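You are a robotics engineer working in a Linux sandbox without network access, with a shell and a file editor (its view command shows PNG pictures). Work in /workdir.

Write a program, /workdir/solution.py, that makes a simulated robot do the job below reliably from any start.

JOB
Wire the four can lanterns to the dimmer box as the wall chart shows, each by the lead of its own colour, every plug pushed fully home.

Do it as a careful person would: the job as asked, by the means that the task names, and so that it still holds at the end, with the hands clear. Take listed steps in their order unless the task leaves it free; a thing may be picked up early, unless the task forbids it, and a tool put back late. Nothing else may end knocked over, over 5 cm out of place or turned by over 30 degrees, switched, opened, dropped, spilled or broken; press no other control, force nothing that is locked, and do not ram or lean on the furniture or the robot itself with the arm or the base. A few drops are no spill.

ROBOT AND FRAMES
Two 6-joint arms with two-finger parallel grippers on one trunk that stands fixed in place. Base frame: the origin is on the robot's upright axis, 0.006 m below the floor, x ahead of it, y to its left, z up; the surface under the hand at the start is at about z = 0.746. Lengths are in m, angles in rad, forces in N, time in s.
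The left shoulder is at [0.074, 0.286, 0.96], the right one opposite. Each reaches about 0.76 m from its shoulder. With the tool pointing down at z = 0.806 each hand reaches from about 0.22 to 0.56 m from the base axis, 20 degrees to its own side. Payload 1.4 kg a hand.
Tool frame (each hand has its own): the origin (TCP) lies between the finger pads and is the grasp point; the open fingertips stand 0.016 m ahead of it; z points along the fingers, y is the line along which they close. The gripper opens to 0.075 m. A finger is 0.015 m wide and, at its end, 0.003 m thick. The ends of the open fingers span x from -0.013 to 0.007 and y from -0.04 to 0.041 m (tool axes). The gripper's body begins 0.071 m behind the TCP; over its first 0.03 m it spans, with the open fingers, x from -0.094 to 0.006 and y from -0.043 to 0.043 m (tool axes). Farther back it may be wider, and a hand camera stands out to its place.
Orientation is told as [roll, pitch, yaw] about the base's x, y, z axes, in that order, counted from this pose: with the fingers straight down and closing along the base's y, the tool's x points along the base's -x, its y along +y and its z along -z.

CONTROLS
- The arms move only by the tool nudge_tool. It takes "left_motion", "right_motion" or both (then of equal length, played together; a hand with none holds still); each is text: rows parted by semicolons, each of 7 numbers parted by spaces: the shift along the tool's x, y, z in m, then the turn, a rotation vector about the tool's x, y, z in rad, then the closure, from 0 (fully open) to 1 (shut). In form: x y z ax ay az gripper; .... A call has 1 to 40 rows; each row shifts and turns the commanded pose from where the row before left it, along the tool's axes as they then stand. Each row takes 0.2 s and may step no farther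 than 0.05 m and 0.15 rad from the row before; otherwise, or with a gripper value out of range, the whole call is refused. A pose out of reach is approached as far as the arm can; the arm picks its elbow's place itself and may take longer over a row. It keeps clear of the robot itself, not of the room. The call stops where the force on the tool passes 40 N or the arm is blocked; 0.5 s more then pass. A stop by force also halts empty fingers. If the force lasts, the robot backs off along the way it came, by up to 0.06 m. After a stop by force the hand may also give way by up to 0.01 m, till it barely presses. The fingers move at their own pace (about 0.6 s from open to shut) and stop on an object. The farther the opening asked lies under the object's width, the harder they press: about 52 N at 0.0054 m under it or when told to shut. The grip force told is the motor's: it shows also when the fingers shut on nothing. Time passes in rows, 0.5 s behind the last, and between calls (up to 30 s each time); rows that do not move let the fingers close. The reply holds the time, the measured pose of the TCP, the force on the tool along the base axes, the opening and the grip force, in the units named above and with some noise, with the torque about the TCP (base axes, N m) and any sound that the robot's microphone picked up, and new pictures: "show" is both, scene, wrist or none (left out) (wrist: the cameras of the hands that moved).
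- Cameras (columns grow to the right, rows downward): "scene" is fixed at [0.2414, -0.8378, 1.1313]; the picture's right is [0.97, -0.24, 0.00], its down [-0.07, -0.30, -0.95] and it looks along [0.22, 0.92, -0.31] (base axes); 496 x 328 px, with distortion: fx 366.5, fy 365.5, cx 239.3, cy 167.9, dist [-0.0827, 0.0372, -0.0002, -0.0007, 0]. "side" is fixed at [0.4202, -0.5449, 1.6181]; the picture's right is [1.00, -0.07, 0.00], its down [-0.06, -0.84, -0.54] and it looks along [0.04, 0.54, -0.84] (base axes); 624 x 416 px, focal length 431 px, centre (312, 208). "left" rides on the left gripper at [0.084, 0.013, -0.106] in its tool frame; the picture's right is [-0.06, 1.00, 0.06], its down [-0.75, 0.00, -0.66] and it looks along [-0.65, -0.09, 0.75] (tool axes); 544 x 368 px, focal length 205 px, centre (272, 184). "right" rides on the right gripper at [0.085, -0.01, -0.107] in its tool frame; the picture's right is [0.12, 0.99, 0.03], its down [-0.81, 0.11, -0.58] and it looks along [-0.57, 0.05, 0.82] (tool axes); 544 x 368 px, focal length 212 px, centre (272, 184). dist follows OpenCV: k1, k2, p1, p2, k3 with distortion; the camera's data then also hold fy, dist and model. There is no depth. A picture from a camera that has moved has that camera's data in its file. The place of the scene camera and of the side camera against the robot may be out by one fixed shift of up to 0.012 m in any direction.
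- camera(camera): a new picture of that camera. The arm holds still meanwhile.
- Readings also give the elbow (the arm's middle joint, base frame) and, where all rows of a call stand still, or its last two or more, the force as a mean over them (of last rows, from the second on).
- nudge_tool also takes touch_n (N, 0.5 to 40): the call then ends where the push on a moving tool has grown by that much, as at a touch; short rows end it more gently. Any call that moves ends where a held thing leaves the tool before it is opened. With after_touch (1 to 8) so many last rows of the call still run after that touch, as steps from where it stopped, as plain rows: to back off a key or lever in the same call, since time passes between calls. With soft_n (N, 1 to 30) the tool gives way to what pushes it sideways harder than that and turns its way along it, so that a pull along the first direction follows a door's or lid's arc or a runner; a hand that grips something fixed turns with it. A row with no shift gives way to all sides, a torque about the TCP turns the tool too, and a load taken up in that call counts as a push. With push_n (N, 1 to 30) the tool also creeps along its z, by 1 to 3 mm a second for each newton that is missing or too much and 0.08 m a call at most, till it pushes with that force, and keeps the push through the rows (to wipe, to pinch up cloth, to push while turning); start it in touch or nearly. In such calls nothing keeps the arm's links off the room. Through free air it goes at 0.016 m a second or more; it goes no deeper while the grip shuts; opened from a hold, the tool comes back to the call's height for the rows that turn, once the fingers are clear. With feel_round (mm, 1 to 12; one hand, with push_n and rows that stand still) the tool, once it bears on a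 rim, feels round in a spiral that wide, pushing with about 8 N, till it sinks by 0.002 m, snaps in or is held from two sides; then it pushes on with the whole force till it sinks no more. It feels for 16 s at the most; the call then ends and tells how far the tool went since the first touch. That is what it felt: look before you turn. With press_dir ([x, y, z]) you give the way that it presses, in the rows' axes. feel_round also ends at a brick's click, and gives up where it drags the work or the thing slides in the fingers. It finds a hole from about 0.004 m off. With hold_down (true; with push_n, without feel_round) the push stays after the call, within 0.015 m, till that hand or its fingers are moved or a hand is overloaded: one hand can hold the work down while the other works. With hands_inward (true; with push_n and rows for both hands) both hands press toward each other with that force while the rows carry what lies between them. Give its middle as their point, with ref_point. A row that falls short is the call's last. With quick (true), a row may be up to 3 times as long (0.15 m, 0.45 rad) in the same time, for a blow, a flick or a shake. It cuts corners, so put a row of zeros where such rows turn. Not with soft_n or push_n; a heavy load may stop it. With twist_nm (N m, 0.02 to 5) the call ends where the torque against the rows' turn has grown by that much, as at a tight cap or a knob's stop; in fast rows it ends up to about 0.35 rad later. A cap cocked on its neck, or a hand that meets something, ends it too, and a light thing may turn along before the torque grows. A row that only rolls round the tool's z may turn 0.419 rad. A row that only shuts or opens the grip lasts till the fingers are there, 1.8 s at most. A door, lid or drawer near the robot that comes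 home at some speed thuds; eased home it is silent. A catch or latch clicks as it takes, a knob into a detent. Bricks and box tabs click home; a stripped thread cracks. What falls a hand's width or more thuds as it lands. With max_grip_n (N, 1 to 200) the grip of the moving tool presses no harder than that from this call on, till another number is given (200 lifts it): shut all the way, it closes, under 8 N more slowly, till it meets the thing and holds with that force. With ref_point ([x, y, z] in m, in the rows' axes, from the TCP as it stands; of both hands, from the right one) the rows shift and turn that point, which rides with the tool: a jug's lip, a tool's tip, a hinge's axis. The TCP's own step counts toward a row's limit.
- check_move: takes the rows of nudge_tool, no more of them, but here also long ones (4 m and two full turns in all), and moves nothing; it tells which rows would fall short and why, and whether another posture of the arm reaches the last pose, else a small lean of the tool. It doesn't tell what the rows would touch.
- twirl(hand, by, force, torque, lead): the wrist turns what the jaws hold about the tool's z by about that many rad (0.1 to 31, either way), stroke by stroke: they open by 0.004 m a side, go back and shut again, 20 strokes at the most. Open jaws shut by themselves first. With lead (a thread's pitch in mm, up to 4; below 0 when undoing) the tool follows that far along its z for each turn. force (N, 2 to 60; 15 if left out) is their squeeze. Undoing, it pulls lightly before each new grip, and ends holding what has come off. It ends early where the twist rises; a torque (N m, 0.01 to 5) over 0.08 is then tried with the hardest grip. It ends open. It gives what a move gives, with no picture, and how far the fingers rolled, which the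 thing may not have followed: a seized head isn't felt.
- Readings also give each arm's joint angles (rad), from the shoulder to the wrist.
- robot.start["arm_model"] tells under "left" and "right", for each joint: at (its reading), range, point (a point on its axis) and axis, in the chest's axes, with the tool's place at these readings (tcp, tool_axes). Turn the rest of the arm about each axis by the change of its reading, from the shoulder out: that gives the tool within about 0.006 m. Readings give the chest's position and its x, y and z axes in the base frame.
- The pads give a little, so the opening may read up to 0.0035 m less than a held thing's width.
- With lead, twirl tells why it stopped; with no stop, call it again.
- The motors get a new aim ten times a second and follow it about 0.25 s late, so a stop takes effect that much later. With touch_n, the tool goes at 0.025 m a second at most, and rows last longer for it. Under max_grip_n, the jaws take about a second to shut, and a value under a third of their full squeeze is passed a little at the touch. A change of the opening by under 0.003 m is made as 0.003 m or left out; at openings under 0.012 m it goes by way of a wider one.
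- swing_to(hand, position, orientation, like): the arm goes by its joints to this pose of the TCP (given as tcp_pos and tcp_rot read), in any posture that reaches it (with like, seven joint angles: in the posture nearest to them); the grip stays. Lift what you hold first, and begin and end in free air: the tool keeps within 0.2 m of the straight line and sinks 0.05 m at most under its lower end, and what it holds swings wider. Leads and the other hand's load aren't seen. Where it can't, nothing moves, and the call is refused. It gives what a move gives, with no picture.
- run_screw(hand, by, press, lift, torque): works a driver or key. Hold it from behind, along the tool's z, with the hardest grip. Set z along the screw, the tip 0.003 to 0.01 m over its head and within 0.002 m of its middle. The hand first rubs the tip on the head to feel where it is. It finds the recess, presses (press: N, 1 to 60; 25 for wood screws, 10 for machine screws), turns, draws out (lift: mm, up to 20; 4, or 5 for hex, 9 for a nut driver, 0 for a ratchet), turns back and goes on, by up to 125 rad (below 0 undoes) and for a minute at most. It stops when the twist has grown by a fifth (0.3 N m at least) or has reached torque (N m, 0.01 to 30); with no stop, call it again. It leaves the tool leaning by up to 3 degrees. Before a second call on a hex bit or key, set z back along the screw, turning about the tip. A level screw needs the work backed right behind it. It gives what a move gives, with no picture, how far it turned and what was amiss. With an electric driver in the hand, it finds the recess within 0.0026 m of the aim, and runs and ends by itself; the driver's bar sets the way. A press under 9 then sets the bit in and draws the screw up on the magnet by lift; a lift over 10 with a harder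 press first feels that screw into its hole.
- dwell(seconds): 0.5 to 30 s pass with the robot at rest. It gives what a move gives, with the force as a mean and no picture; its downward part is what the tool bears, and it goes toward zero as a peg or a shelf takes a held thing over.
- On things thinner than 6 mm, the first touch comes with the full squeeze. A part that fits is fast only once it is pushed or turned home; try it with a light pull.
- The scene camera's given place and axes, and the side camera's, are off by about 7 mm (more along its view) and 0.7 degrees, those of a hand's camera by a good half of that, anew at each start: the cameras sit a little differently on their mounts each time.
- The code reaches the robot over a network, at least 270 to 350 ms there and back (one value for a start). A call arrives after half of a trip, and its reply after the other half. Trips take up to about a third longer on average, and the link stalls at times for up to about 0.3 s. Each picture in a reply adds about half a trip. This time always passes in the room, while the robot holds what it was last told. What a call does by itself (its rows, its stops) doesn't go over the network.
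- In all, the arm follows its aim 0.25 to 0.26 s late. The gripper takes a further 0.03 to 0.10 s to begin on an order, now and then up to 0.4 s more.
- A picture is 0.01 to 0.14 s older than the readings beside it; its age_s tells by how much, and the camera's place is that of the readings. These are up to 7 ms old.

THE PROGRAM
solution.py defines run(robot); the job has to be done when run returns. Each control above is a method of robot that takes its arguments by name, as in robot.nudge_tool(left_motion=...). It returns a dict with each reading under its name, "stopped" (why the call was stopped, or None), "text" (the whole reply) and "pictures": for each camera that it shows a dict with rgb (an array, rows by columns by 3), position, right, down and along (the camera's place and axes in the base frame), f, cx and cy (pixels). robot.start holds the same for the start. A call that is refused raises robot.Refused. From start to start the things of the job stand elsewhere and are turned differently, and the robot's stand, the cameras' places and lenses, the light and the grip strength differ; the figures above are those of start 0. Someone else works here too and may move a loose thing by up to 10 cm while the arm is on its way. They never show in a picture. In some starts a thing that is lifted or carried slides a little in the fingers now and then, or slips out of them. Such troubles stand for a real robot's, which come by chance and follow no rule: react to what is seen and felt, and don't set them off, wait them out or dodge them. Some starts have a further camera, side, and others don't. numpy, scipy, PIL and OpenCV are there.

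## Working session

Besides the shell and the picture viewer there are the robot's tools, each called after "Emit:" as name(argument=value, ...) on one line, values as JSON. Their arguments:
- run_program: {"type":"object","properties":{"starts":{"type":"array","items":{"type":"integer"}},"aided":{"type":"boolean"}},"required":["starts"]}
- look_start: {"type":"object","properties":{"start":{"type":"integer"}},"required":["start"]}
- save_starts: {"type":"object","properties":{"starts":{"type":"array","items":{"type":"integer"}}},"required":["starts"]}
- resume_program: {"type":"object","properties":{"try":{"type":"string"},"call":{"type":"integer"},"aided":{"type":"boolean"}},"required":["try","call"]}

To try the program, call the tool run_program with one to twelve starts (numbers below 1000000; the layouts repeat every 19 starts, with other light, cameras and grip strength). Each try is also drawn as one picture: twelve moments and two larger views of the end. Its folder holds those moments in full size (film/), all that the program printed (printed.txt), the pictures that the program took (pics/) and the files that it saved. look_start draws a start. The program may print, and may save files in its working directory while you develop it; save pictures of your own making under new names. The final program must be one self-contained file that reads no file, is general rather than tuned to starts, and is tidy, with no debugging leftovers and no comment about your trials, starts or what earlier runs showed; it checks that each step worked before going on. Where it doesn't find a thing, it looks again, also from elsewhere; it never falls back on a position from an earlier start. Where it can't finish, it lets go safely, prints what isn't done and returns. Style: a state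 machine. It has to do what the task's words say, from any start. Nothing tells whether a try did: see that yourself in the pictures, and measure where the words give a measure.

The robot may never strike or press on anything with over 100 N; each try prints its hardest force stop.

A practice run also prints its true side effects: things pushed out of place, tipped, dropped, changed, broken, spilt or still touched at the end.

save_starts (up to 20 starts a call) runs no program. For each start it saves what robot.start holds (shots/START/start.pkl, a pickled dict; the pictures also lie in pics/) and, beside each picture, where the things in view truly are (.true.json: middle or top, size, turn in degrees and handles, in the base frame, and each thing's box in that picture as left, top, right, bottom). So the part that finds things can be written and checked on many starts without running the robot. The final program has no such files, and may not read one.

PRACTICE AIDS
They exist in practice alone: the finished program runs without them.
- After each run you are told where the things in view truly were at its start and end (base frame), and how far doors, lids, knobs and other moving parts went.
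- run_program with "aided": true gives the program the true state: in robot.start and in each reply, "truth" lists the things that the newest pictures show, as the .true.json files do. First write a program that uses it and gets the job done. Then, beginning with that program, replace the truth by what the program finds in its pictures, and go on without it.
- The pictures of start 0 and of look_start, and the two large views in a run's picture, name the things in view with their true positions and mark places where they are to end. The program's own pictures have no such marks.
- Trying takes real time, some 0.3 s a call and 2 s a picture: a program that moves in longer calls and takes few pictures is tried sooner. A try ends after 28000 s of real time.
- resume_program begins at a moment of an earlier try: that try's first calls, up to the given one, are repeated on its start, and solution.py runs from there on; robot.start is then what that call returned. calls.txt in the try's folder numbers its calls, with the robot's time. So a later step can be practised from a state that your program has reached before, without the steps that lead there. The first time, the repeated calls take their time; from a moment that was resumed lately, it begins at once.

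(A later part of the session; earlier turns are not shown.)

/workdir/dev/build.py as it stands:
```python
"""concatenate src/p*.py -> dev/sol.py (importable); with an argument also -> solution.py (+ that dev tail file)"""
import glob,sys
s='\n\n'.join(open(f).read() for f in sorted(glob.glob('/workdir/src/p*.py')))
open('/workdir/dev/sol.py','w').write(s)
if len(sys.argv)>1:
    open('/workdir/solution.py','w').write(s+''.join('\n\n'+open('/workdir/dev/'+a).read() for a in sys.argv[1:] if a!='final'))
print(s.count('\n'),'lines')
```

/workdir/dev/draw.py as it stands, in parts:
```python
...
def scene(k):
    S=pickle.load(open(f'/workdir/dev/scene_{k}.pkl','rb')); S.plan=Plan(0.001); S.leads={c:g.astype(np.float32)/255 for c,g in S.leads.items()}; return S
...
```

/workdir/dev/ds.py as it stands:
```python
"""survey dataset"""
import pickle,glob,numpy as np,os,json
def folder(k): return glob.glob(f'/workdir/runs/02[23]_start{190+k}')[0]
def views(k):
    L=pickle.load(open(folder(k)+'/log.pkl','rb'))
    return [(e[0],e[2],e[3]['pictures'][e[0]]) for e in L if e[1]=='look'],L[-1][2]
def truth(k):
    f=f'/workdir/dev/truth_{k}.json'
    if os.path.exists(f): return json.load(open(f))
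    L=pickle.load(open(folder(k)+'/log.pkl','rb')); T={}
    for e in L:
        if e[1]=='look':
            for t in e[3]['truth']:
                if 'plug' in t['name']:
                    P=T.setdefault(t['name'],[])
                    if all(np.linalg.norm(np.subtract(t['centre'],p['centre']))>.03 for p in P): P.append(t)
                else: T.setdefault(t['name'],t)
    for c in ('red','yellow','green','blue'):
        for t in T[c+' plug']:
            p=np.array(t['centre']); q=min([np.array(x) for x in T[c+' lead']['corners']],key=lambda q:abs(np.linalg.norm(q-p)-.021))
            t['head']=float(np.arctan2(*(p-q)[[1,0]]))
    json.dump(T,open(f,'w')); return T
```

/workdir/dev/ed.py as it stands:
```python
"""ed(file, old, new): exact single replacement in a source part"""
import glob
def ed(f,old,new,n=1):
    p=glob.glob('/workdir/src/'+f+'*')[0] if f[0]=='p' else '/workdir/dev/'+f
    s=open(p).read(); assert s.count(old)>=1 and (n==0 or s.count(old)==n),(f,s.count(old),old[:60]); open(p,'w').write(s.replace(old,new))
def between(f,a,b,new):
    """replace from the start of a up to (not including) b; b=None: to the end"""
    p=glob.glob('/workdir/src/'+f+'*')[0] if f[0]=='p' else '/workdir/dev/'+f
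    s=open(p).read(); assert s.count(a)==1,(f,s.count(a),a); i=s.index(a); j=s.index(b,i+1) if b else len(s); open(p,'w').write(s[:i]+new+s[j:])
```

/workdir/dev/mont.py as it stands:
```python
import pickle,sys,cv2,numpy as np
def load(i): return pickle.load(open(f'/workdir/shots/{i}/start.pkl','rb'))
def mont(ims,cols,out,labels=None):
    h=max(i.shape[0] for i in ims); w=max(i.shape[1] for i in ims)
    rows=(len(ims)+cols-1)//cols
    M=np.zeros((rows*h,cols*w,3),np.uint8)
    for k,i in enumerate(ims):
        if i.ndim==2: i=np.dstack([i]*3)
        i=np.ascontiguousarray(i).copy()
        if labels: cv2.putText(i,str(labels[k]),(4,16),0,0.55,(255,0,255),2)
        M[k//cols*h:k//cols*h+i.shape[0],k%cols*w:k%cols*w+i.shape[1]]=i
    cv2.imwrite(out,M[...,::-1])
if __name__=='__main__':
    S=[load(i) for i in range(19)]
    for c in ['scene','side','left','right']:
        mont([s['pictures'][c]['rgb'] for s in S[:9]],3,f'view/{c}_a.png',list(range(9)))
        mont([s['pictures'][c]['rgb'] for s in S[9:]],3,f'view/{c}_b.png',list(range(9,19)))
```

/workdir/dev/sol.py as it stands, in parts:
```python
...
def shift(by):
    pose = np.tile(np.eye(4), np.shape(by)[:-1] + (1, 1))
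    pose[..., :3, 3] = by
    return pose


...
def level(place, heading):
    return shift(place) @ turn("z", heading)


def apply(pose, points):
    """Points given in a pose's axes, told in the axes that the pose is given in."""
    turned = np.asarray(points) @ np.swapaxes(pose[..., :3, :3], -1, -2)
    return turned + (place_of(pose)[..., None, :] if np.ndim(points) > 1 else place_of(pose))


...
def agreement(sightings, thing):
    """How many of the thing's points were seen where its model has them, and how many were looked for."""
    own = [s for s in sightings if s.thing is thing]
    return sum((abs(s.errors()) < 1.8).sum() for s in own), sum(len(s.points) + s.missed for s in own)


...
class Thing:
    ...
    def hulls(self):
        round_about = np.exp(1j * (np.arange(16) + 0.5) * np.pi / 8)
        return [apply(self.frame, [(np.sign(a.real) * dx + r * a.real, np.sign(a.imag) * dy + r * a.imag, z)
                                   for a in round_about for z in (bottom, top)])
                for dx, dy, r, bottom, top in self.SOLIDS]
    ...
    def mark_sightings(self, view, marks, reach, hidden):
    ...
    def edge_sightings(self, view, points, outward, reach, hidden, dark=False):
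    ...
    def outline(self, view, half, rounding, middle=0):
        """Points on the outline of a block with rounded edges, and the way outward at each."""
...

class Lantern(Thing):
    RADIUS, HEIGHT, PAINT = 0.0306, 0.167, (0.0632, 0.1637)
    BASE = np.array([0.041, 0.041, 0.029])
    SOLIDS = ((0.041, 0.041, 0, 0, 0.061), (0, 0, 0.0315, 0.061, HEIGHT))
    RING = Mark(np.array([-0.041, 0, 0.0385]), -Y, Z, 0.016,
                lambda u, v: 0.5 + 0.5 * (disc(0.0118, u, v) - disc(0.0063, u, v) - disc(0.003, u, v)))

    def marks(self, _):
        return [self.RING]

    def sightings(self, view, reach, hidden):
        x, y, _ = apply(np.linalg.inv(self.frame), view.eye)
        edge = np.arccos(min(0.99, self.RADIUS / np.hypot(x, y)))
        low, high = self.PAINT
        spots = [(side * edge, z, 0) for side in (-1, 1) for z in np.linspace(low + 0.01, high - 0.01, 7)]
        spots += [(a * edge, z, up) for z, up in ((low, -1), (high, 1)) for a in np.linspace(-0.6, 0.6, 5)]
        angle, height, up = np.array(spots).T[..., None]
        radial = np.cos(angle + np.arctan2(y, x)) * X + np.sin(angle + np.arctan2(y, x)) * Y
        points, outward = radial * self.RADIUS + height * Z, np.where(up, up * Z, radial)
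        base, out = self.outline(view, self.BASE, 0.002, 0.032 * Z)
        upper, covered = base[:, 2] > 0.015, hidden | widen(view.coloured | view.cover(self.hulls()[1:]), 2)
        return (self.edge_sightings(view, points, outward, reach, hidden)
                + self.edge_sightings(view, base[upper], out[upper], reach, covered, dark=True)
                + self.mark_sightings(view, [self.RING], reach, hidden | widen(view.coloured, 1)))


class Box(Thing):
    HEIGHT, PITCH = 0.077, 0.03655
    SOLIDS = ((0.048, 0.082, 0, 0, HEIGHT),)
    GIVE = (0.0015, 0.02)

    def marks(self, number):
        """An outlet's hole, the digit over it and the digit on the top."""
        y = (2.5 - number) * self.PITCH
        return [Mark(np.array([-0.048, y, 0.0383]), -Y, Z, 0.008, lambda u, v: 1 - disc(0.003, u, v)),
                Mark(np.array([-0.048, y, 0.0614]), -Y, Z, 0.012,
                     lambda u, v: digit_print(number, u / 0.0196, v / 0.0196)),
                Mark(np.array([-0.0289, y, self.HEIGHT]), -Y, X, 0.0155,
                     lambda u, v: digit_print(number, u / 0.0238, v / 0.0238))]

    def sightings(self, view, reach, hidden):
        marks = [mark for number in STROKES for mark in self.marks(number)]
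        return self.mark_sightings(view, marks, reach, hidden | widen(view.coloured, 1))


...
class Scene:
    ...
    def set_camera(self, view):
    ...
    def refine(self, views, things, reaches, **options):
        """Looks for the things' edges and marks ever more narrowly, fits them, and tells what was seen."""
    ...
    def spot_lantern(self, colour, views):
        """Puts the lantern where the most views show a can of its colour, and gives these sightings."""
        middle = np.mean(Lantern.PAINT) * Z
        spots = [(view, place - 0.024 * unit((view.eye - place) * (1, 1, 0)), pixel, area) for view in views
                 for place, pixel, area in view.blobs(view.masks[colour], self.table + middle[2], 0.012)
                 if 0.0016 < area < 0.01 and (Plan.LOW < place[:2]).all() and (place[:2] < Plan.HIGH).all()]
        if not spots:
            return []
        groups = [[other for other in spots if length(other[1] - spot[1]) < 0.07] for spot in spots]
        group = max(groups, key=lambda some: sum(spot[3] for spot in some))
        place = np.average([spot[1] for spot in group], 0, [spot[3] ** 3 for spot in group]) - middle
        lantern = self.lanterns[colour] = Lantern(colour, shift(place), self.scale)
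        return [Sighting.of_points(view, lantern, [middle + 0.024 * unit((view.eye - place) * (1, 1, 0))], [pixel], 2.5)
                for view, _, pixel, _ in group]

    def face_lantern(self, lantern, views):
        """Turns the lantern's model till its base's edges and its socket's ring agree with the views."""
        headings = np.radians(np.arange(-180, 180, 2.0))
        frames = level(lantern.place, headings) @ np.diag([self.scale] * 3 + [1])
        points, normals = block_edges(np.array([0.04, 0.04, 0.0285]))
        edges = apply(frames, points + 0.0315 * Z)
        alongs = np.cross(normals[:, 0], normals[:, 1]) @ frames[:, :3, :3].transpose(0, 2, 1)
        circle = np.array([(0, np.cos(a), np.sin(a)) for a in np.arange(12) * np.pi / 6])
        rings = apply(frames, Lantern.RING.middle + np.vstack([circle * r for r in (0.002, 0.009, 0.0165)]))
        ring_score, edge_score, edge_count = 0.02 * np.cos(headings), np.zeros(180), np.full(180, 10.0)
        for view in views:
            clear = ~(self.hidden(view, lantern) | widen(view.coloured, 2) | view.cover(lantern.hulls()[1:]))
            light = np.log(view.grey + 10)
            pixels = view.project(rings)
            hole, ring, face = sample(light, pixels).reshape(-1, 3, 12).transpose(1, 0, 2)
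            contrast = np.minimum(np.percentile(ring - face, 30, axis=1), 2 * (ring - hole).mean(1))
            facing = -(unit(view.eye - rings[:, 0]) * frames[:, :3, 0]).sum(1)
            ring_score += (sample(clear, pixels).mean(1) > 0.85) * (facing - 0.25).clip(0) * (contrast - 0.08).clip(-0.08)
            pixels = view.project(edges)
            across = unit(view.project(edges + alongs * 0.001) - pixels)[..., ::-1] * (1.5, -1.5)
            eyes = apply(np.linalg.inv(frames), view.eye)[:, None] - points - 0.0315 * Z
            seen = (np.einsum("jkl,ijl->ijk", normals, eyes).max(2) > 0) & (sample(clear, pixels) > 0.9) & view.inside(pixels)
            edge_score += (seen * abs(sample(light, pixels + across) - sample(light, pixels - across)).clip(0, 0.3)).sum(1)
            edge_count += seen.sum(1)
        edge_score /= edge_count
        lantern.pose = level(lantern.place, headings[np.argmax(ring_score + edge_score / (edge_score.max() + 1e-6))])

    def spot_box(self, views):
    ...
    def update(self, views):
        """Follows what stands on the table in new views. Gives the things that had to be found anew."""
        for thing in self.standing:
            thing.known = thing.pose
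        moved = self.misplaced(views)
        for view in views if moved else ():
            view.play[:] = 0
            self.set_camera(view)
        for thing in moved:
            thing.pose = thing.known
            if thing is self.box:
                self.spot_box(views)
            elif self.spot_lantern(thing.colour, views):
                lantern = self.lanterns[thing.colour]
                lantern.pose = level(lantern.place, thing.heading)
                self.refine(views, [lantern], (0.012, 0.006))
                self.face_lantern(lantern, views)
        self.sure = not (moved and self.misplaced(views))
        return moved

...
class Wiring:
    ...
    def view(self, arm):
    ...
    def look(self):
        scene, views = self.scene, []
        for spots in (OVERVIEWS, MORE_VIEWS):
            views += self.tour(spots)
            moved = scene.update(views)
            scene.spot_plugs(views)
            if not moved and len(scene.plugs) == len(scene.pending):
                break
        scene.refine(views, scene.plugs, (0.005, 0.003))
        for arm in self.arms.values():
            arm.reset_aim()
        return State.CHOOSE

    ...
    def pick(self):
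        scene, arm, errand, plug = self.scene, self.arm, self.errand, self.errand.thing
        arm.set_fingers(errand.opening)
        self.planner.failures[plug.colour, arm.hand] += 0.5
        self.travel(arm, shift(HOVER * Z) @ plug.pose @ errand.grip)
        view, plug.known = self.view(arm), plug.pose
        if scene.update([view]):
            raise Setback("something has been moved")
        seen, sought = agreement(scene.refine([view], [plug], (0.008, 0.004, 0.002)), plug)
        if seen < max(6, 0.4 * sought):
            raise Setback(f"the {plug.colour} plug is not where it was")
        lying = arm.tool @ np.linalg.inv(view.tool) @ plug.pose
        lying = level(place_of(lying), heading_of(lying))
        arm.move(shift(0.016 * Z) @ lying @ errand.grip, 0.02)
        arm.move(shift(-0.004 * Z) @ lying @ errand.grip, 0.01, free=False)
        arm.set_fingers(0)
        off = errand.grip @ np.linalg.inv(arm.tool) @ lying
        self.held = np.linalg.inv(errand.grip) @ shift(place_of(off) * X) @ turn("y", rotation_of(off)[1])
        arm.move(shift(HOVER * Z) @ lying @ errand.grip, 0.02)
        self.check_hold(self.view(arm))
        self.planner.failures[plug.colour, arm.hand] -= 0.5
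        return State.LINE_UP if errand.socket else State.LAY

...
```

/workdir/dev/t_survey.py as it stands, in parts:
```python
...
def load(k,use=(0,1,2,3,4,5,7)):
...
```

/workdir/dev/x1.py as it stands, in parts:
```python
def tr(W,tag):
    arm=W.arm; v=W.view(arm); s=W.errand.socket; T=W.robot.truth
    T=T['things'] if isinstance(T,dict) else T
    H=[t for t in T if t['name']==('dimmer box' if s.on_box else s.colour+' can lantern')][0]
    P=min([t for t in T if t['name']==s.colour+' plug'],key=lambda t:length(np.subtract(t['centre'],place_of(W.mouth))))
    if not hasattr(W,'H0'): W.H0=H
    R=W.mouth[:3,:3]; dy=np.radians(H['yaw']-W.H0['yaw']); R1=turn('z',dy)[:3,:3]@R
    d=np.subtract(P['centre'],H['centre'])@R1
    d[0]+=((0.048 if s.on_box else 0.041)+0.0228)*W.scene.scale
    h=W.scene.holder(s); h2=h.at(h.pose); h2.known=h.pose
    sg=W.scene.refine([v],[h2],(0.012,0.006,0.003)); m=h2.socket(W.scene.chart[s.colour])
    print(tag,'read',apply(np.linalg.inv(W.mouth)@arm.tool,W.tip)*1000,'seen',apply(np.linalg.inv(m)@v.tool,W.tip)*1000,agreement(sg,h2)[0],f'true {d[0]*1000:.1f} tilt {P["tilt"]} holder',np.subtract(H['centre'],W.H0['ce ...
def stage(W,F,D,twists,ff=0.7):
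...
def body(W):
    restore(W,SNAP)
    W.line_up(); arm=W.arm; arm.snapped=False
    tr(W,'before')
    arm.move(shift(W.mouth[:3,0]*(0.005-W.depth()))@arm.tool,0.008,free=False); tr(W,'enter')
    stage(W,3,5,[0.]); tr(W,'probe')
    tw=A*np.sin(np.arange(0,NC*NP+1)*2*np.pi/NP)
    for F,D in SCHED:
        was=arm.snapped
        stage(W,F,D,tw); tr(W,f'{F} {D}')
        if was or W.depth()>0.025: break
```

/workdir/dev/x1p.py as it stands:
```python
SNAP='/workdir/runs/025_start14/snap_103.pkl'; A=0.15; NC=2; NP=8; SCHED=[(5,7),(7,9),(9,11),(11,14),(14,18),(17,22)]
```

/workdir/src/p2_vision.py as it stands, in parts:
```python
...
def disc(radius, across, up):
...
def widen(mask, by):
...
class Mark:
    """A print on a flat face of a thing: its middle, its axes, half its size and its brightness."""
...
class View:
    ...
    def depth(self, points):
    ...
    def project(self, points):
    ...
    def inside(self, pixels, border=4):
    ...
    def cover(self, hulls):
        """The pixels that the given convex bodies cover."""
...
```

View /workdir/view/a.png

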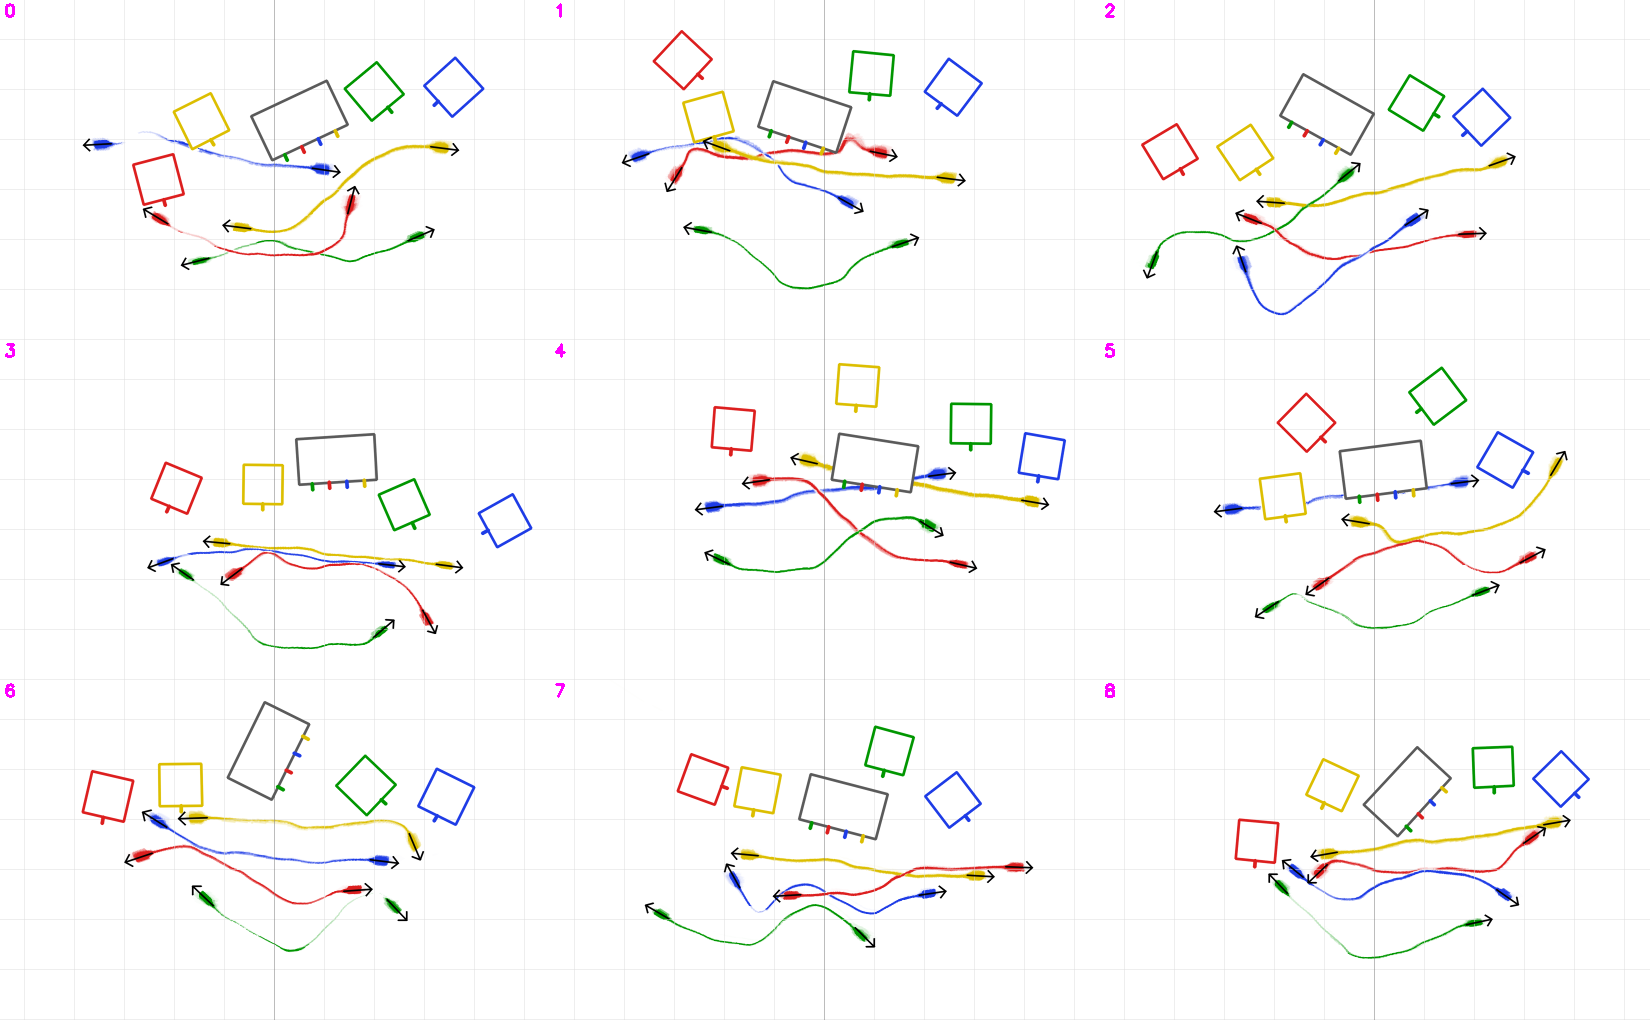

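View /workdir/view/b.png

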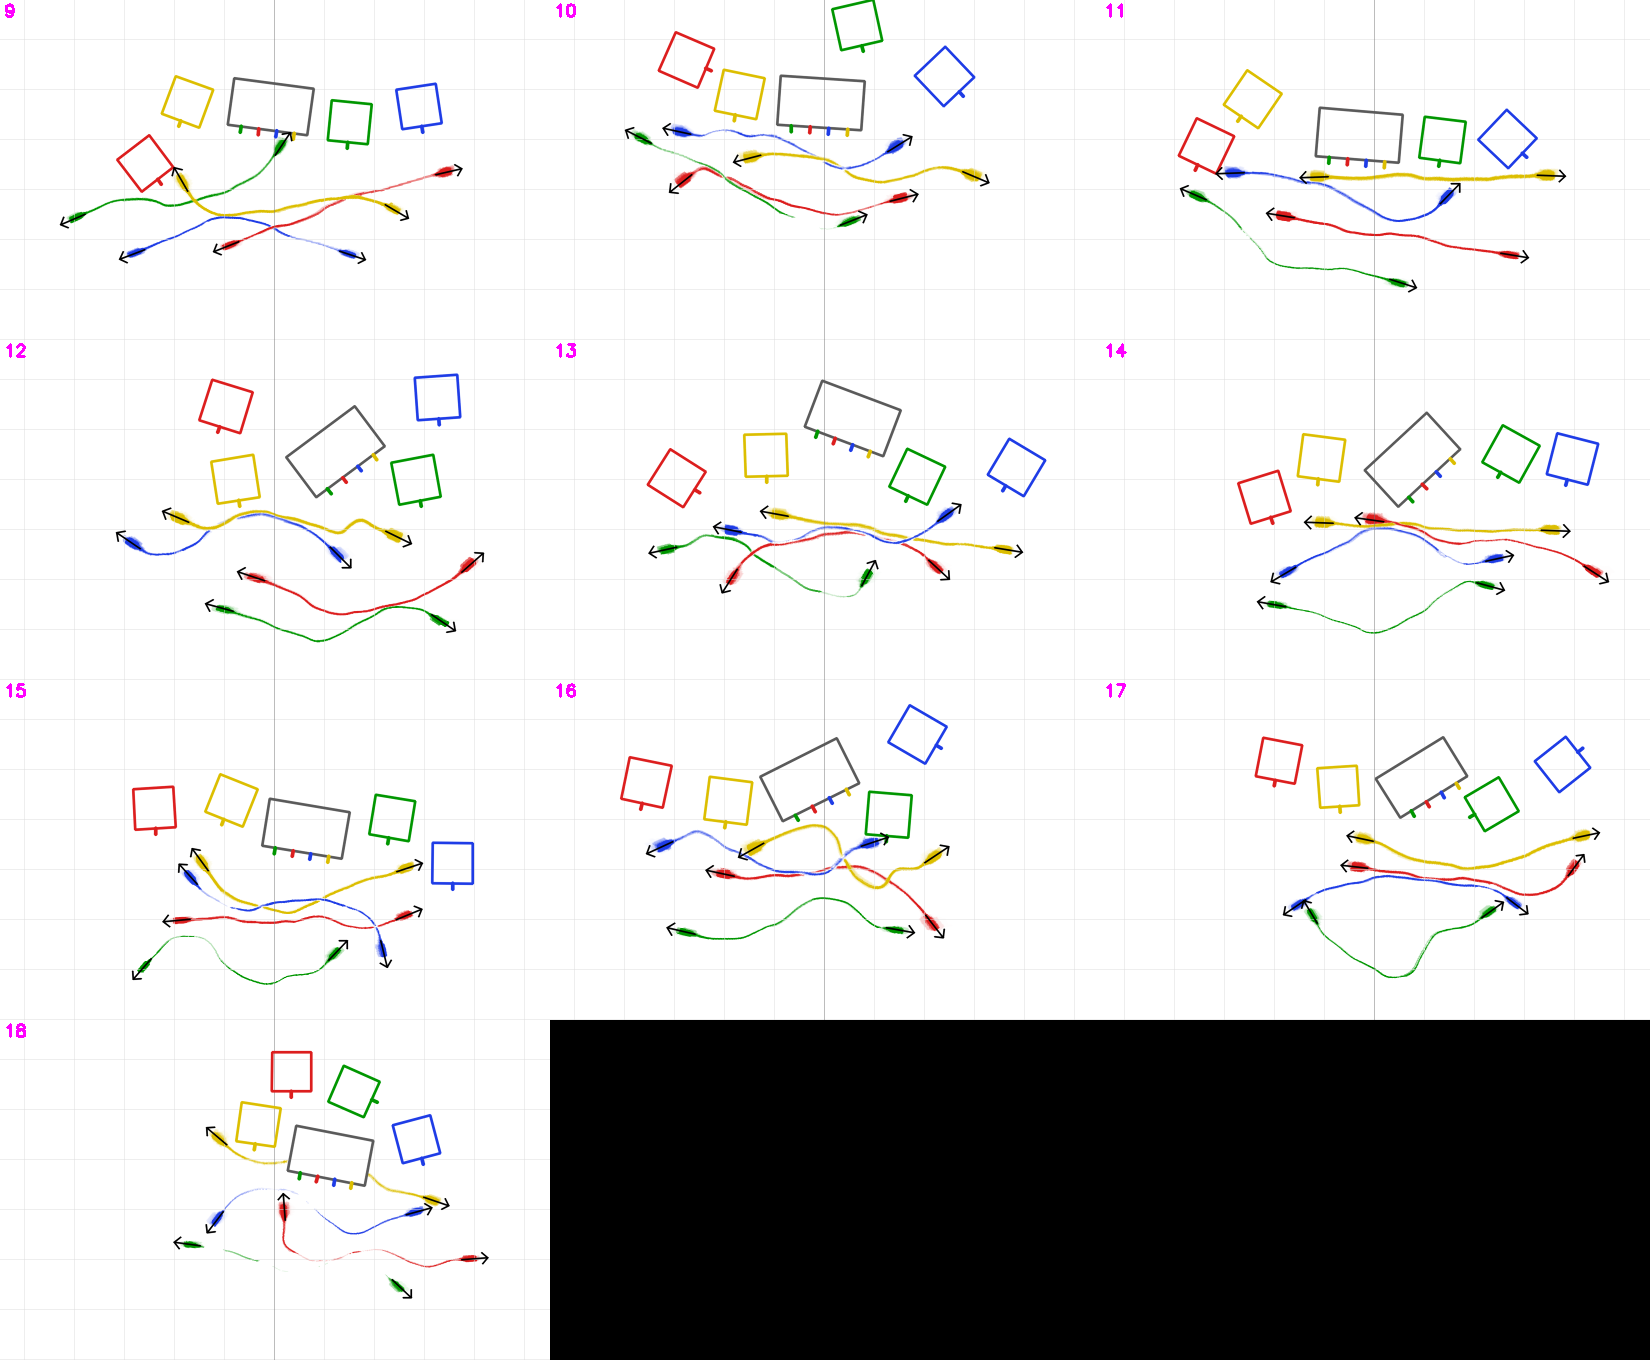

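```bash
cd /workdir && diff -rq src src_old; ls runs | tail -3
cd dev && cat > t2.py <<'E'
from t_survey import *
from draw import scene
from rp import full,mont
_,views=load(17); S=scene(17)
for v in views: S.set_camera(v)
sg=S.refine(views,S.standing,(.005,.003)); L=S.lanterns['blue']; ims=[]
for v in views:
    c=v.project(L.place+.04*Z)
    if v.inside(c,5):
        im=np.pad(np.clip(v.image,0,255).astype(np.uint8),((50,50),(50,50),(0,0))); x,y=c.astype(int)+50
        ims.append(cv2.resize(im[y-45:y+45,x-45:x+45],None,fx=2,fy=2)[::-1,::-1])
mont(ims,7,'../view/a.png',list(range(len(ims))))
E
python3 t2.py
```

```text
Files src/p2_vision.py and src_old/p2_vision.py differ
Files src/p3_things.py and src_old/p3_things.py differ
025_start15
025_start9
026_start14
```

View /workdir/view/a.png

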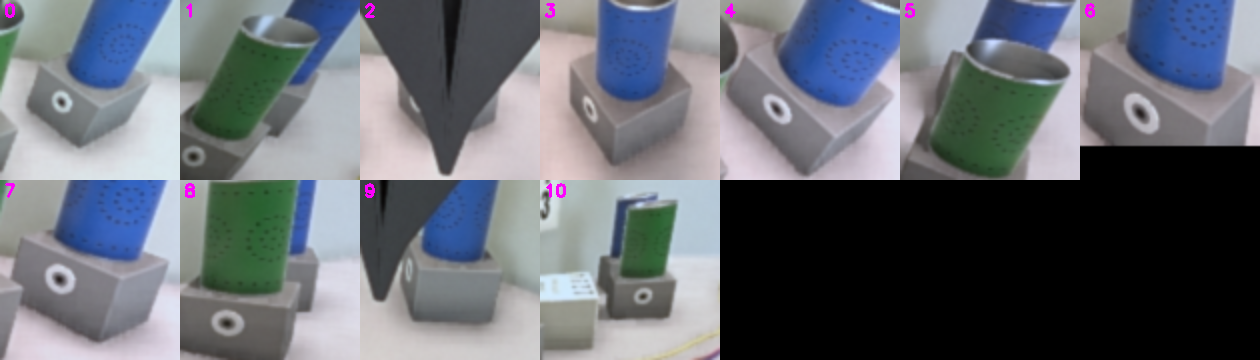

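```bash
cd /workdir/dev && python3 - <<'E'
from ed import *
between('p3','class Lantern(Thing):','class Box(Thing):','''class Can(Thing):
    """A lantern as long as it is not known which way it faces."""

    RADIUS, HEIGHT, PAINT = 0.0306, 0.167, (0.0632, 0.1637)
    SOLIDS = ((0.041, 0.041, 0, 0, 0.061), (0, 0, 0.0315, 0.061, HEIGHT))

    def sightings(self, view, reach, hidden):
        x, y, _ = apply(np.linalg.inv(self.frame), view.eye)
        edge = np.arccos(min(0.99, self.RADIUS / np.hypot(x, y)))
        low, high = self.PAINT
        spots = [(side * edge, z, 0) for side in (-1, 1) for z in np.linspace(low + 0.01, high - 0.01, 7)]
        spots += [(a * edge, z, up) for z, up in ((low, -1), (high, 1)) for a in np.linspace(-0.6, 0.6, 5)]
        angle, height, up = np.array(spots).T[..., None]
        radial = np.cos(angle + np.arctan2(y, x)) * X + np.sin(angle + np.arctan2(y, x)) * Y
        return self.edge_sightings(view, radial * self.RADIUS + height * Z, np.where(up, up * Z, radial), reach, hidden)


class Lantern(Can):
    BASE = np.array([0.041, 0.041, 0.029])
    RING = Mark(np.array([-0.041, 0, 0.0385]), -Y, Z, 0.016,
                lambda u, v: 0.5 + 0.5 * (disc(0.0118, u, v) - disc(0.0063, u, v) - disc(0.003, u, v)))

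    def marks(self, _):
        return [self.RING]

    def sightings(self, view, reach, hidden):
        points, outward = self.outline(view, self.BASE, 0.002, 0.032 * Z)
        upper, covered = points[:, 2] > 0.015, hidden | widen(view.coloured | view.cover(self.hulls()[1:]), 2)
        return (super().sightings(view, reach, hidden)
                + self.edge_sightings(view, points[upper], outward[upper], reach, covered, dark=True)
                + self.mark_sightings(view, [self.RING], reach, hidden | widen(view.coloured, 1)))


''')
ed('p4','lantern = self.lanterns[colour] = Lantern(colour, shift(place), self.scale)','lantern = self.lanterns[colour] = Can(colour, shift(place), self.scale)')
ed('p4','''        lantern.pose = level(lantern.place, headings[np.argmax(ring_score + edge_score / (edge_score.max() + 1e-6))])
''','''        heading = headings[np.argmax(ring_score + edge_score / (edge_score.max() + 1e-6))]
        self.lanterns[lantern.colour] = Lantern(lantern.colour, level(lantern.place, heading), self.scale)
''')
ed('p4','''                lantern.pose = level(lantern.place, thing.heading)
''','')
E
python3 build.py; python3 t_survey.py | cut -c1-112
```

```text
1472 lines
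0 tab 0.9 s 0.992 shift [-0.1 13.7] dev 9.5 yaw [1.5 2.1 1.7 1.2 1.2] plugs 8 11.7 3 t 10 [][((80), (83)), ((71)
1 tab 0.5 s 1.004 shift [-5.2 -0.6] dev 0.9 yaw [-0.3 -0.3  0.1 -0.6 -0.4] plugs 8 1.2 3 t 10 [][((41), (41)), (
2 tab -0.1 s 1.001 shift [-10.   11.8] dev 8.6 yaw [1.5 1.5 1.9 1.3 0.8] plugs 8 10.9 2 t 10 [][((67), (68)), ((
3 tab 3.1 s 0.986 shift [-7.3  3.8] dev 3.9 yaw [0.6 1.  0.3 0.  0.6] plugs 8 3.9 2 t 10 [][((84), (85)), ((128)
4 tab -0.2 s 0.996 shift [7.5 7.5] dev 5.0 yaw [1.1 1.1 1.  1.3 1. ] plugs 8 6.5 4 t 10 [][((74), (74)), ((83), 
5 tab -3.5 s 1.003 shift [ 6.1 27.6] dev 12.5 yaw [2.3 2.4 2.6 2.2 3.2] plugs 8 17.8 4 t 10 [][((84), (84)), ((6
6 tab -1.2 s 0.997 shift [2.2 1.7] dev 3.3 yaw [ 0.   0.1  0.4  0.2 -0.1] plugs 8 3.7 3 t 10 [][((73), (73)), ((
7 tab 1.2 s 1.002 shift [-6.2 -0.6] dev 1.1 yaw [ 0.5 -0.5 -0.3  0.1 -0.6] plugs 8 2.4 3 t 10 [][((55), (55)), (
8 tab -0.2 s 0.995 shift [  2.  -15.3] dev 10.0 yaw [-1.7 -2.5 -1.6 -2.2 -1.7] plugs 8 9.4 3 t 9 [][((79), (83))
9 tab 3.8 s 0.989 shift [-4.2  4.1] dev 3.4 yaw [ 0.2 -0.4  0.2  0.7  0.3] plugs 8 5.5 3 t 10 [][((95), (98)), (
10 tab -1.1 s 0.996 shift [21.1  5.5] dev 3.0 yaw [ 1.  -0.1  0.5  0.3] plugs 8 3.5 4 t 10 [][((57), (57)), ((81
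11 tab 0.4 s 1.001 shift [-7.9 13.1] dev 9.1 yaw [1.4 1.6 1.2 2.3 1.2] plugs 8 11.6 4 t 9 [][((80), (80)), ((87)
12 tab -0.4 s 1.011 shift [ -2.2 -21.7] dev 8.3 yaw [-2.2 -2.1 -1.5 -1.1 -2.3] plugs 8 14.4 4 t 9 [][((78), (78)
13 tab 2.9 s 0.989 shift [-5.5  2.1] dev 3.1 yaw [ 0.5  0.7  0.9  0.8 -0.3] plugs 8 3.8 2 t 9 [][((96), (98)), (
14 tab 1.4 s 0.997 shift [-3.4  7.1] dev 6.0 yaw [0.7 0.1 1.  0.8 0.8] plugs 8 8.3 3 t 9 [][((73), (74)), ((99),
15 tab 1.2 s 0.997 shift [-14.6  -5.7] dev 3.3 yaw [-1.2 -0.7 -0.7 -0.8 -0.4] plugs 8 5.2 2 t 9 [][((71), (72)),
16 tab -0.4 s 1.005 shift [  0.4 -11.4] dev 8.2 yaw [-2.2 -1.7 -1.3 -1.  -1.2] plugs 8 10.8 4 t 10 [][((72), (72
17 tab 4.6 s 0.992 shift [  8.9 -11.3] dev 7.6 yaw [-1.5 -1.1 -1.5 -1.9 -1.3] plugs 8 9.4 3 t 10 [][((57), (57))
18 tab -1.0 s 0.990 shift [ 0.1 -6.7] dev 2.4 yaw [-0.8 -0.7 -1.5 -1.  -0.8] plugs 8 5.8 4 t 10 [][((53), (53)),
```

```bash
cd /workdir/dev && python3 - <<'E'
from ed import *
ed('p7','scene.refine([view], [plug], (0.008, 0.004, 0.002))','scene.refine([view], [*scene.standing, plug], (0.008, 0.004, 0.002))')
ed('p7','scene.refine(views, scene.plugs, (0.005, 0.003))','scene.refine(views, scene.standing + scene.plugs, (0.005, 0.003))')
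ed('x1.py','(0.005-W.depth())','(0.011-W.depth())')
ed('x1.py','agreement(sg,h2)[0]','agreement(sg,h2)[0],v.play*1000')
E
cd .. && python3 dev/build.py log.py x1.py x1p.py
```

```text
1472 lines
```

Emit:
resume_program(try="025_start14", call=103, aided=true)

```text
start 14: the program ran to its end; ended at 292 s after 27 calls; force stops 0; side effects: yellow lead a is still touched; picture: runs/027_start14/film.png
truly, at the start (base frame, m): green lead middle [0.239, -0.019, 0.744]; green plug middle [0.257, 0.198, 0.748], turned -139.0 degrees; green plug middle [0.288, -0.228, 0.748], turned -46.0 degrees; red lead middle [0.377, -0.225, 0.744]; red plug middle [0.423, -0.001, 0.748], turned -98.0 degrees; red plug middle [0.311, -0.441, 0.748], turned -74.0 degrees; blue lead middle [0.371, -0.035, 0.744]; blue plug middle [0.321, 0.174, 0.748], turned -101.0 degrees; blue plug middle [0.34, -0.247, 0.748], turned -136.0 degrees; yellow lead middle [0.407, -0.13, 0.744]; yellow plug middle [0.419, 0.1, 0.748], turned -77.0 degrees; yellow plug middle [0.396, -0.36, 0.748], turned 108.0 degrees; green can lantern middle [0.552, -0.281, 0.828], turned -120.0 degrees; red can lantern middle [0.474, 0.215, 0.828], turned -74.0 degrees; dimmer box middle [0.543, -0.083, 0.781], turned -48.0 degrees; blue can lantern middle [0.539, -0.405, 0.828], turned -105.0 degrees
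truly, at the end (base frame, m): green lead middle [0.239, -0.019, 0.744]; green plug middle [0.257, 0.198, 0.748], turned -139.0 degrees; green plug middle [0.288, -0.228, 0.748], turned -46.0 degrees; red lead middle [0.383, -0.226, 0.745]; red plug middle [0.425, 0.0, 0.748], turned -11.0 degrees; red plug middle [0.311, -0.442, 0.748], turned -86.0 degrees; blue lead middle [0.371, -0.035, 0.744]; blue plug middle [0.321, 0.174, 0.748], turned -104.0 degrees; blue plug middle [0.34, -0.248, 0.748], turned -135.0 degrees; yellow lead middle [0.4, -0.058, 0.746]; yellow plug middle [0.491, 0.126, 0.749], turned 154.0 degrees; yellow plug middle [0.404, -0.285, 0.748], turned 102.0 degrees; red can lantern middle [0.474, 0.215, 0.828], turned -74.0 degrees; yellow can lantern middle [0.581, 0.104, 0.828], turned -83.0 degrees; dimmer box middle [0.543, -0.083, 0.781], turned -48.0 degrees; blue can lantern middle [0.539, -0.405, 0.828], turned -105.0 degrees
seated 0 errands 2 setbacks 1
```

```bash
cd /workdir && cut -c1-220 runs/027_start14/out.txt; sed -i 's#025_start14/snap_103#025_start15/snap_127#' dev/x1p.py; python3 dev/build.py log.py x1.py x1p.py
```

```text
[103] t0 r0 line_up
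    held [105] [0.2 0.  0.2] [0.  1.1 0. ] w 0.0114
    mouth [ 0.  -0.2 -0. ] [532.2 105.8 785.4] 8.3 tip [-37.6   2.4  41.3]
    held [107] [ 0.2  0.  -0.2] [0.  1.7 0. ] w 0.0114
    mouth [ 0.  -0.3 -0.3] [532.3 105.8 783.3] 8.2 tip [-20.3  -1.2  19.3]
    held [110] [ 0.2  0.  -0. ] [0.  1.7 0. ] w 0.0114
    mouth [ 0.  -0.3 -0.3] [532.7 105.4 784.8] 8.2 tip [-10.6   3.1  -4.1]
before read [-3.6 -1.9  0.9] seen [-4.8 -2.   2.1] 6 [ 0.   0.5  0.8  0.5  0.2 -0.3] true -9.0 tilt 90 holder [0. 0. 0.] 0 0 F [-3.1  2.2  2.3] 
enter read [ 5.1 -1.5 -2. ] seen [ 4.6 -2.2 -0.5] 6 [ 0.   0.2  0.4  0.2  0.1 -0.1] true -0.9 tilt 89 holder [ 1.  -0.1 -0. ] 0 0 F [-6.   3.2  2.7] 
probe read [ 3.5  1.8 -4.9] seen [ 2.3  3.5 -6.2] 7 [-0.5  3.5  2.7  1.3 -0.2 -0.1] true -3.2 tilt 88 holder [ 1.  -0.1 -0. ] 0 0 F [-1.3  0.8  1.1] 
5 7 read [ -0.9   8.9 -18. ] seen [  0.3  11.6 -16.7] 5 [-1.4  0.2  0.5  0.3  0.5 -0. ] true -5.2 tilt 87 holder [ 1.  -0.1 -0. ] 0 0 F [-2.6  1.9  0.9] 
7 9 read [ -5.6  14.7 -21.6] seen [ -4.3  18.2 -22.1] 5 [-1.6  2.8  2.   0.9  0.2  0. ] true -10.3 tilt 87 holder [ 1.  -0.1 -0. ] 0 0 F [-2.6  3.6  1. ] 
9 11 read [ -7.4  17.9 -23.9] seen [ -6.   20.4 -24.3] 4 [-1.3  2.6  1.7  0.8 -0.1  0.1] true -12.0 tilt 87 holder [ 1.  -0.1 -0. ] 0 0 F [-2.8  2.4  1.7] 
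11 14 read [-13.7  24.9 -32.8] seen [-11.7  27.5 -31.3] 3 [-1.5  0.1  0.3  0.1  0.5  0.1] true -18.1 tilt 86 holder [ 1.  -0.1 -0. ] 0 0 F [-2.4  2.2  0.9] 
14 18 read [-17.6  31.5 -36.2] seen [-19.4  34.3 -37.3] 5 [-1.3  3.3  2.7  1.3 -0.2  0.3] true -20.3 tilt 86 holder [ 1.  -0.1 -0. ] 0 0 F [-2.4  3.7  1.8] 
17 22 read [-17.7  33.  -36.5] seen [-15.5  35.5 -35. ] 5 [-1.5  0.1  0.3  0.1  0.4  0.1] true -20.2 tilt 87 holder [ 1.  -0.1 -0. ] 0 0 F [-3.6  2.5  5.6] 
1472 lines
```

Emit:
resume_program(try="025_start15", call=127, aided=true)

```text
start 15: the program ran to its end; ended at 360 s after 27 calls; force stops 0; side effects: yellow lead b is still touched; picture: runs/028_start15/film.png
truly, at the start (base frame, m): green lead middle [0.23, 0.078, 0.733]; green plug middle [0.217, 0.263, 0.736], turned 19.0 degrees; green plug middle [0.248, -0.118, 0.736], turned -106.0 degrees; red lead middle [0.311, -0.035, 0.734]; red plug middle [0.311, 0.193, 0.736], turned 144.0 degrees; red plug middle [0.324, -0.258, 0.736], turned 136.0 degrees; blue lead middle [0.341, -0.033, 0.735]; blue plug middle [0.397, 0.173, 0.736], turned -97.0 degrees; blue plug middle [0.254, -0.214, 0.737], turned -166.0 degrees; yellow lead middle [0.367, -0.043, 0.733]; yellow plug middle [0.426, 0.15, 0.736], turned -77.0 degrees; yellow plug middle [0.418, -0.259, 0.736], turned -62.0 degrees; yellow can lantern middle [0.552, 0.093, 0.813], turned -111.0 degrees; dimmer box middle [0.497, -0.057, 0.768], turned -99.0 degrees; blue can lantern middle [0.43, -0.351, 0.813], turned -90.0 degrees; red can lantern middle [0.535, 0.247, 0.813], turned -85.0 degrees
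truly, at the end (base frame, m): green lead middle [0.23, 0.078, 0.733]; green plug middle [0.217, 0.263, 0.736], turned 19.0 degrees; green plug middle [0.248, -0.118, 0.736], turned -104.0 degrees; red lead middle [0.273, -0.031, 0.734]; red plug middle [0.308, 0.187, 0.736], turned 165.0 degrees; red plug middle [0.317, -0.247, 0.736], turned 37.0 degrees; blue lead middle [0.301, -0.016, 0.733]; blue plug middle [0.4, 0.184, 0.736], turned -125.0 degrees; blue plug middle [0.258, -0.239, 0.736], turned -30.0 degrees; yellow lead middle [0.355, 0.025, 0.74]; yellow plug middle [0.5, 0.113, 0.768], turned 15.0 degrees; yellow plug middle [0.408, -0.124, 0.737], turned 54.0 degrees; dimmer box middle [0.489, -0.055, 0.768], turned -107.0 degrees; green can lantern middle [0.52, -0.23, 0.813], turned -99.0 degrees; blue can lantern middle [0.43, -0.351, 0.813], turned -90.0 degrees; yellow can lantern middle [0.551, 0.093, 0.813], turned -111.0 degrees
seated 1 errands 3 setbacks 2
```

```bash
cd /workdir && cut -c1-220 runs/028_start15/out.txt
```

```text
[127] t0 r0 line_up
    held [129] [ 0.6  0.  -1. ] [0.  2.4 0. ] w 0.0107
    mouth [ 0.5  1.6 -0.1] [408.6 -93.2 771.9] -18.0 tip [-29.4  -0.9  46. ]
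    held [131] [ 0.6  0.  -0.6] [0.  1.3 0. ] w 0.0107
    mouth [ 0.5  1.6 -0.1] [407.9 -95.5 770.4] -17.8 tip [-22.8  -0.4  19.3]
    held [134] [ 0.6  0.  -0.2] [ 0. -1.  0.] w 0.0107
    mouth [ 0.5  1.6 -0.1] [409.8 -95.8 770.7] -17.9 tip [-10.4  -3.8  -1.2]
before read [-7.9  0.8  0.1] seen [-8.9  2.6  0.4] 11 [ 0.1 -0.5 -0.2  0.  -0.1  0.1] true -8.4 tilt 92 holder [0. 0. 0.] 0 0 F [-0.6 -0.5  1.7] 
enter read [ 1.2 -2.9 -7.6] seen [ 1.4 -0.1 -7.9] 10 [ 0.5 -0.2 -0.5 -0.3 -0.3 -0. ] true 0.1 tilt 90 holder [0. 0. 0.] 0 0 F [-3.9 -4.   2.5] 
probe read [ -2.9 -11.8 -11.2] seen [ -2.7 -10.3 -11.5] 12 [ 0.1  0.1 -0.   0.  -0.1 -0.1] true -4.2 tilt 88 holder [0. 0. 0.] 0 0 F [-0.5 -2.1 -0.2] 
5 7 read [ -3.  -18.1 -15.9] seen [ -2.9 -15.5 -16.9] 12 [ 0.3  0.5 -0.1 -0.1 -0.6  0. ] true -3.6 tilt 88 holder [0. 0. 0.] 0 0 F [ 1.4  3.4 -2.9] 
7 9 read [ -1.6 -20.9 -17.8] seen [ -2.4 -17.7 -19. ] 12 [ 0.6  0.2 -0.3 -0.3 -0.7  0.1] true -3.3 tilt 88 holder [0. 0. 0.] 1 0 F [ 1.5  4.3 -2.6] 
9 11 read [  1.7 -25.3 -20.9] seen [  0.4 -22.8 -22.6] 12 [ 0.5  0.6  0.1 -0.1 -0.7  0.1] true -1.8 tilt 88 holder [ 1.   0.3 -0. ] 1 0 F [ 0.4  3.6 -3.5] 
11 14 read [  4.2 -31.6 -26.9] seen [  2.9 -29.9 -28.3] 12 [ 0.2  0.4  0.2  0.  -0.3  0.1] true 2.6 tilt 88 holder [ 1.   0.3 -0. ] 0 0 F [ 1.3  3.5 -3.1] 
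14 18 read [  8.2 -40.4 -30.1] seen [  6.3 -40.  -31.2] 12 [ 0.1  0.2  0.5  0.2 -0.1  0. ] true 6.6 tilt 88 holder [ 1.   0.3 -0. ] 0 0 F [ 0.5  3.9 -0.9] 
17 22 read [ 16.5 -39.4 -30.5] seen [ 12.5 -38.7 -31.2] 12 [ 0.3 -0.2  0.3  0.1 -0.1  0.1] true 12.0 tilt 89 holder [ 1.9  0.6 -0. ] 1 0 F [-0.6  2.9  1.5] 
```

```bash
cd /workdir/dev && cat t_mv.py; python3 t_mv.py 028_start15 128 137; python3 t_mv.py 025_start15 132 136;  python3 t_mv.py 027_start14 104 115; python3 t_mv.py 025_start14 57 63
```

```text
import pickle,sys,glob,numpy as np
np.set_printoptions(linewidth=200,formatter={'float':lambda x:'%6.1f'%x})
M=pickle.load(open(glob.glob('/workdir/runs/'+sys.argv[1])[0]+'/moves.pkl','rb'))
for h,n,r0,a0,r1,a1,k,F in M:
    if any(int(a)<=n<=int(b) for a,b in zip(sys.argv[2::2],sys.argv[3::2])): print(h[0],n,'%2d'%k,'moved',np.clip((r1-r0)*1000,-999,999),'lag',(a1-r1)*1000,'F',F)
r 128 16 moved [ 433.8 -152.2  116.0 -346.6  -41.4 -532.7] lag [   4.5  -25.8  -10.5  -18.3  -13.0  -16.3] F [   0.5    0.1   -2.9]
r 130  5 moved [ -12.2   86.0   44.1 -155.0   12.9  -37.1] lag [  -7.0   18.9   14.2  -23.5   21.6  -12.4] F [  -0.5   -0.1    2.9]
r 132  4 moved [ -28.8   61.3   13.6  -90.7  -34.8  -30.3] lag [  -7.8   19.3    5.0  -19.1  -13.5  -15.1] F [  -1.9    0.2    2.1]
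r 133  3 moved [ -24.3    5.7   -6.2  -16.4   -3.4  -33.2] lag [  -6.5   21.0  -18.7  -13.8  -10.6  -11.6] F [  -3.6   -2.0    1.6]
r 135  1 moved [   0.3    2.0   -0.8  -25.2   -1.9   -0.8] lag [  -6.8   19.0   -6.9   -5.8  -14.5  -10.8] F [  -1.2   -0.1    1.6]
r 136  1 moved [  -1.7    0.1    0.3    0.6   -2.3   -1.7] lag [  -5.1   18.9   -7.1   11.8   19.0   -9.1] F [  -1.3   -0.5    1.0]
r 137  1 moved [   0.8    0.9   -0.2   -0.8    4.8   -0.1] lag [  -5.9   18.1   -6.9   10.3   12.9   -9.0] F [  -0.7   -0.3    1.7]
r 132  4 moved [ -26.5   67.1    4.7  -74.9  -24.3  -24.1] lag [ -10.1   19.2  -16.0  -12.5  -15.1  -12.9] F [  -3.2   -1.2    1.7]
r 133  3 moved [ -31.5    2.9   -7.4  -18.6  -14.5  -36.4] lag [  -4.6   21.1  -17.8  -11.3   -7.6   -8.4] F [  -3.9   -2.5    1.8]
r 135  1 moved [  -0.2    0.5   -0.9  -21.2   -1.9    0.8] lag [  -4.5   20.6   -6.8  -12.0  -10.8   -9.1] F [  -1.8   -0.8    1.8]
r 136  5 moved [ -39.7   14.4  -30.2   28.7  -41.0  -44.5] lag [  -8.9   21.9  -19.4   -0.3    4.2  -10.9] F [  -4.3   -2.6    1.0]
l 104 17 moved [-100.4 -195.9  280.7 -764.6 -270.8 -999.0] lag [  -5.8  -25.3    8.0  -17.0  -10.2   -6.3] F [   2.8   -3.4   -1.6]
l 106  5 moved [ -25.3  101.1  -46.5  -63.5  -18.0   -1.1] lag [  -5.9   19.3  -17.6  -19.8  -10.8   -4.9] F [  -3.6    1.4    1.4]
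l 108  4 moved [  -5.4   60.7   22.1  -91.0    6.1  -16.9] lag [  -5.9   18.7   11.7  -25.9   13.9  -10.7] F [  -1.5   -0.3    2.5]
l 109  3 moved [ -13.6   13.1  -23.7    2.5   -8.3  -16.4] lag [  -5.3   21.1  -23.0   24.8   -7.6   -1.7] F [  -4.1    2.0    1.4]
l 111  1 moved [   0.1    4.1   -6.9  -35.1    4.6    2.5] lag [  -5.4   17.1  -16.1  -15.9    5.1   -4.1] F [  -4.2    2.1    2.2]
l 112  1 moved [  -0.2   -0.5    2.1   -3.7   -1.4   -1.2] lag [  -5.2   17.6  -18.2   31.2   12.7   -3.0] F [  -2.9    1.1    1.0]
l 113  1 moved [  -0.5    0.4   -1.3    5.6   -0.9    0.6] lag [  -4.7   17.2  -16.8   22.3   12.7   -3.6] F [  -3.4    1.7    2.3]
l 115  4 moved [ -14.7   28.8  -54.3   40.9  -10.5  -13.2] lag [ -13.3   22.8  -23.9   -9.2  -11.9  -10.9] F [  -6.4    2.3    2.7]
r 57  3 moved [ -16.1   40.5   -4.1  -66.7   -9.8   -6.4] lag [  -6.9   23.3   -9.3  -16.7  -13.7  -12.9] F [  -3.3   -2.3    1.4]
r 58  2 moved [ -15.8   11.4  -16.1    9.3  -11.3  -14.4] lag [  -4.7   25.3  -19.6   17.6  -11.2  -11.2] F [  -5.1   -4.9    2.1]
r 60  1 moved [   0.4    1.5   -5.3   -3.3  -13.3   -3.0] lag [  -5.1   23.8  -14.3  -19.8  -10.0   -8.3] F [  -4.9   -4.9    0.6]
r 61  1 moved [  -0.4   -0.8    1.6   -0.6   -3.6   -2.3] lag [  -4.8   24.6  -16.0   23.4   -5.5   -6.0] F [  -1.6   -3.2    0.6]
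r 62  1 moved [   0.2    2.1   -5.8   13.0    2.6    3.3] lag [  -4.9   22.5  -10.1    8.7   10.0   -9.3] F [  -4.7   -4.4    0.6]
r 63  4 moved [ -16.9   29.1  -45.4   21.2    0.9  -18.1] lag [  -7.9   24.8  -22.5   -8.6    9.5  -14.2] F [  -6.9   -5.5    0.7]
```

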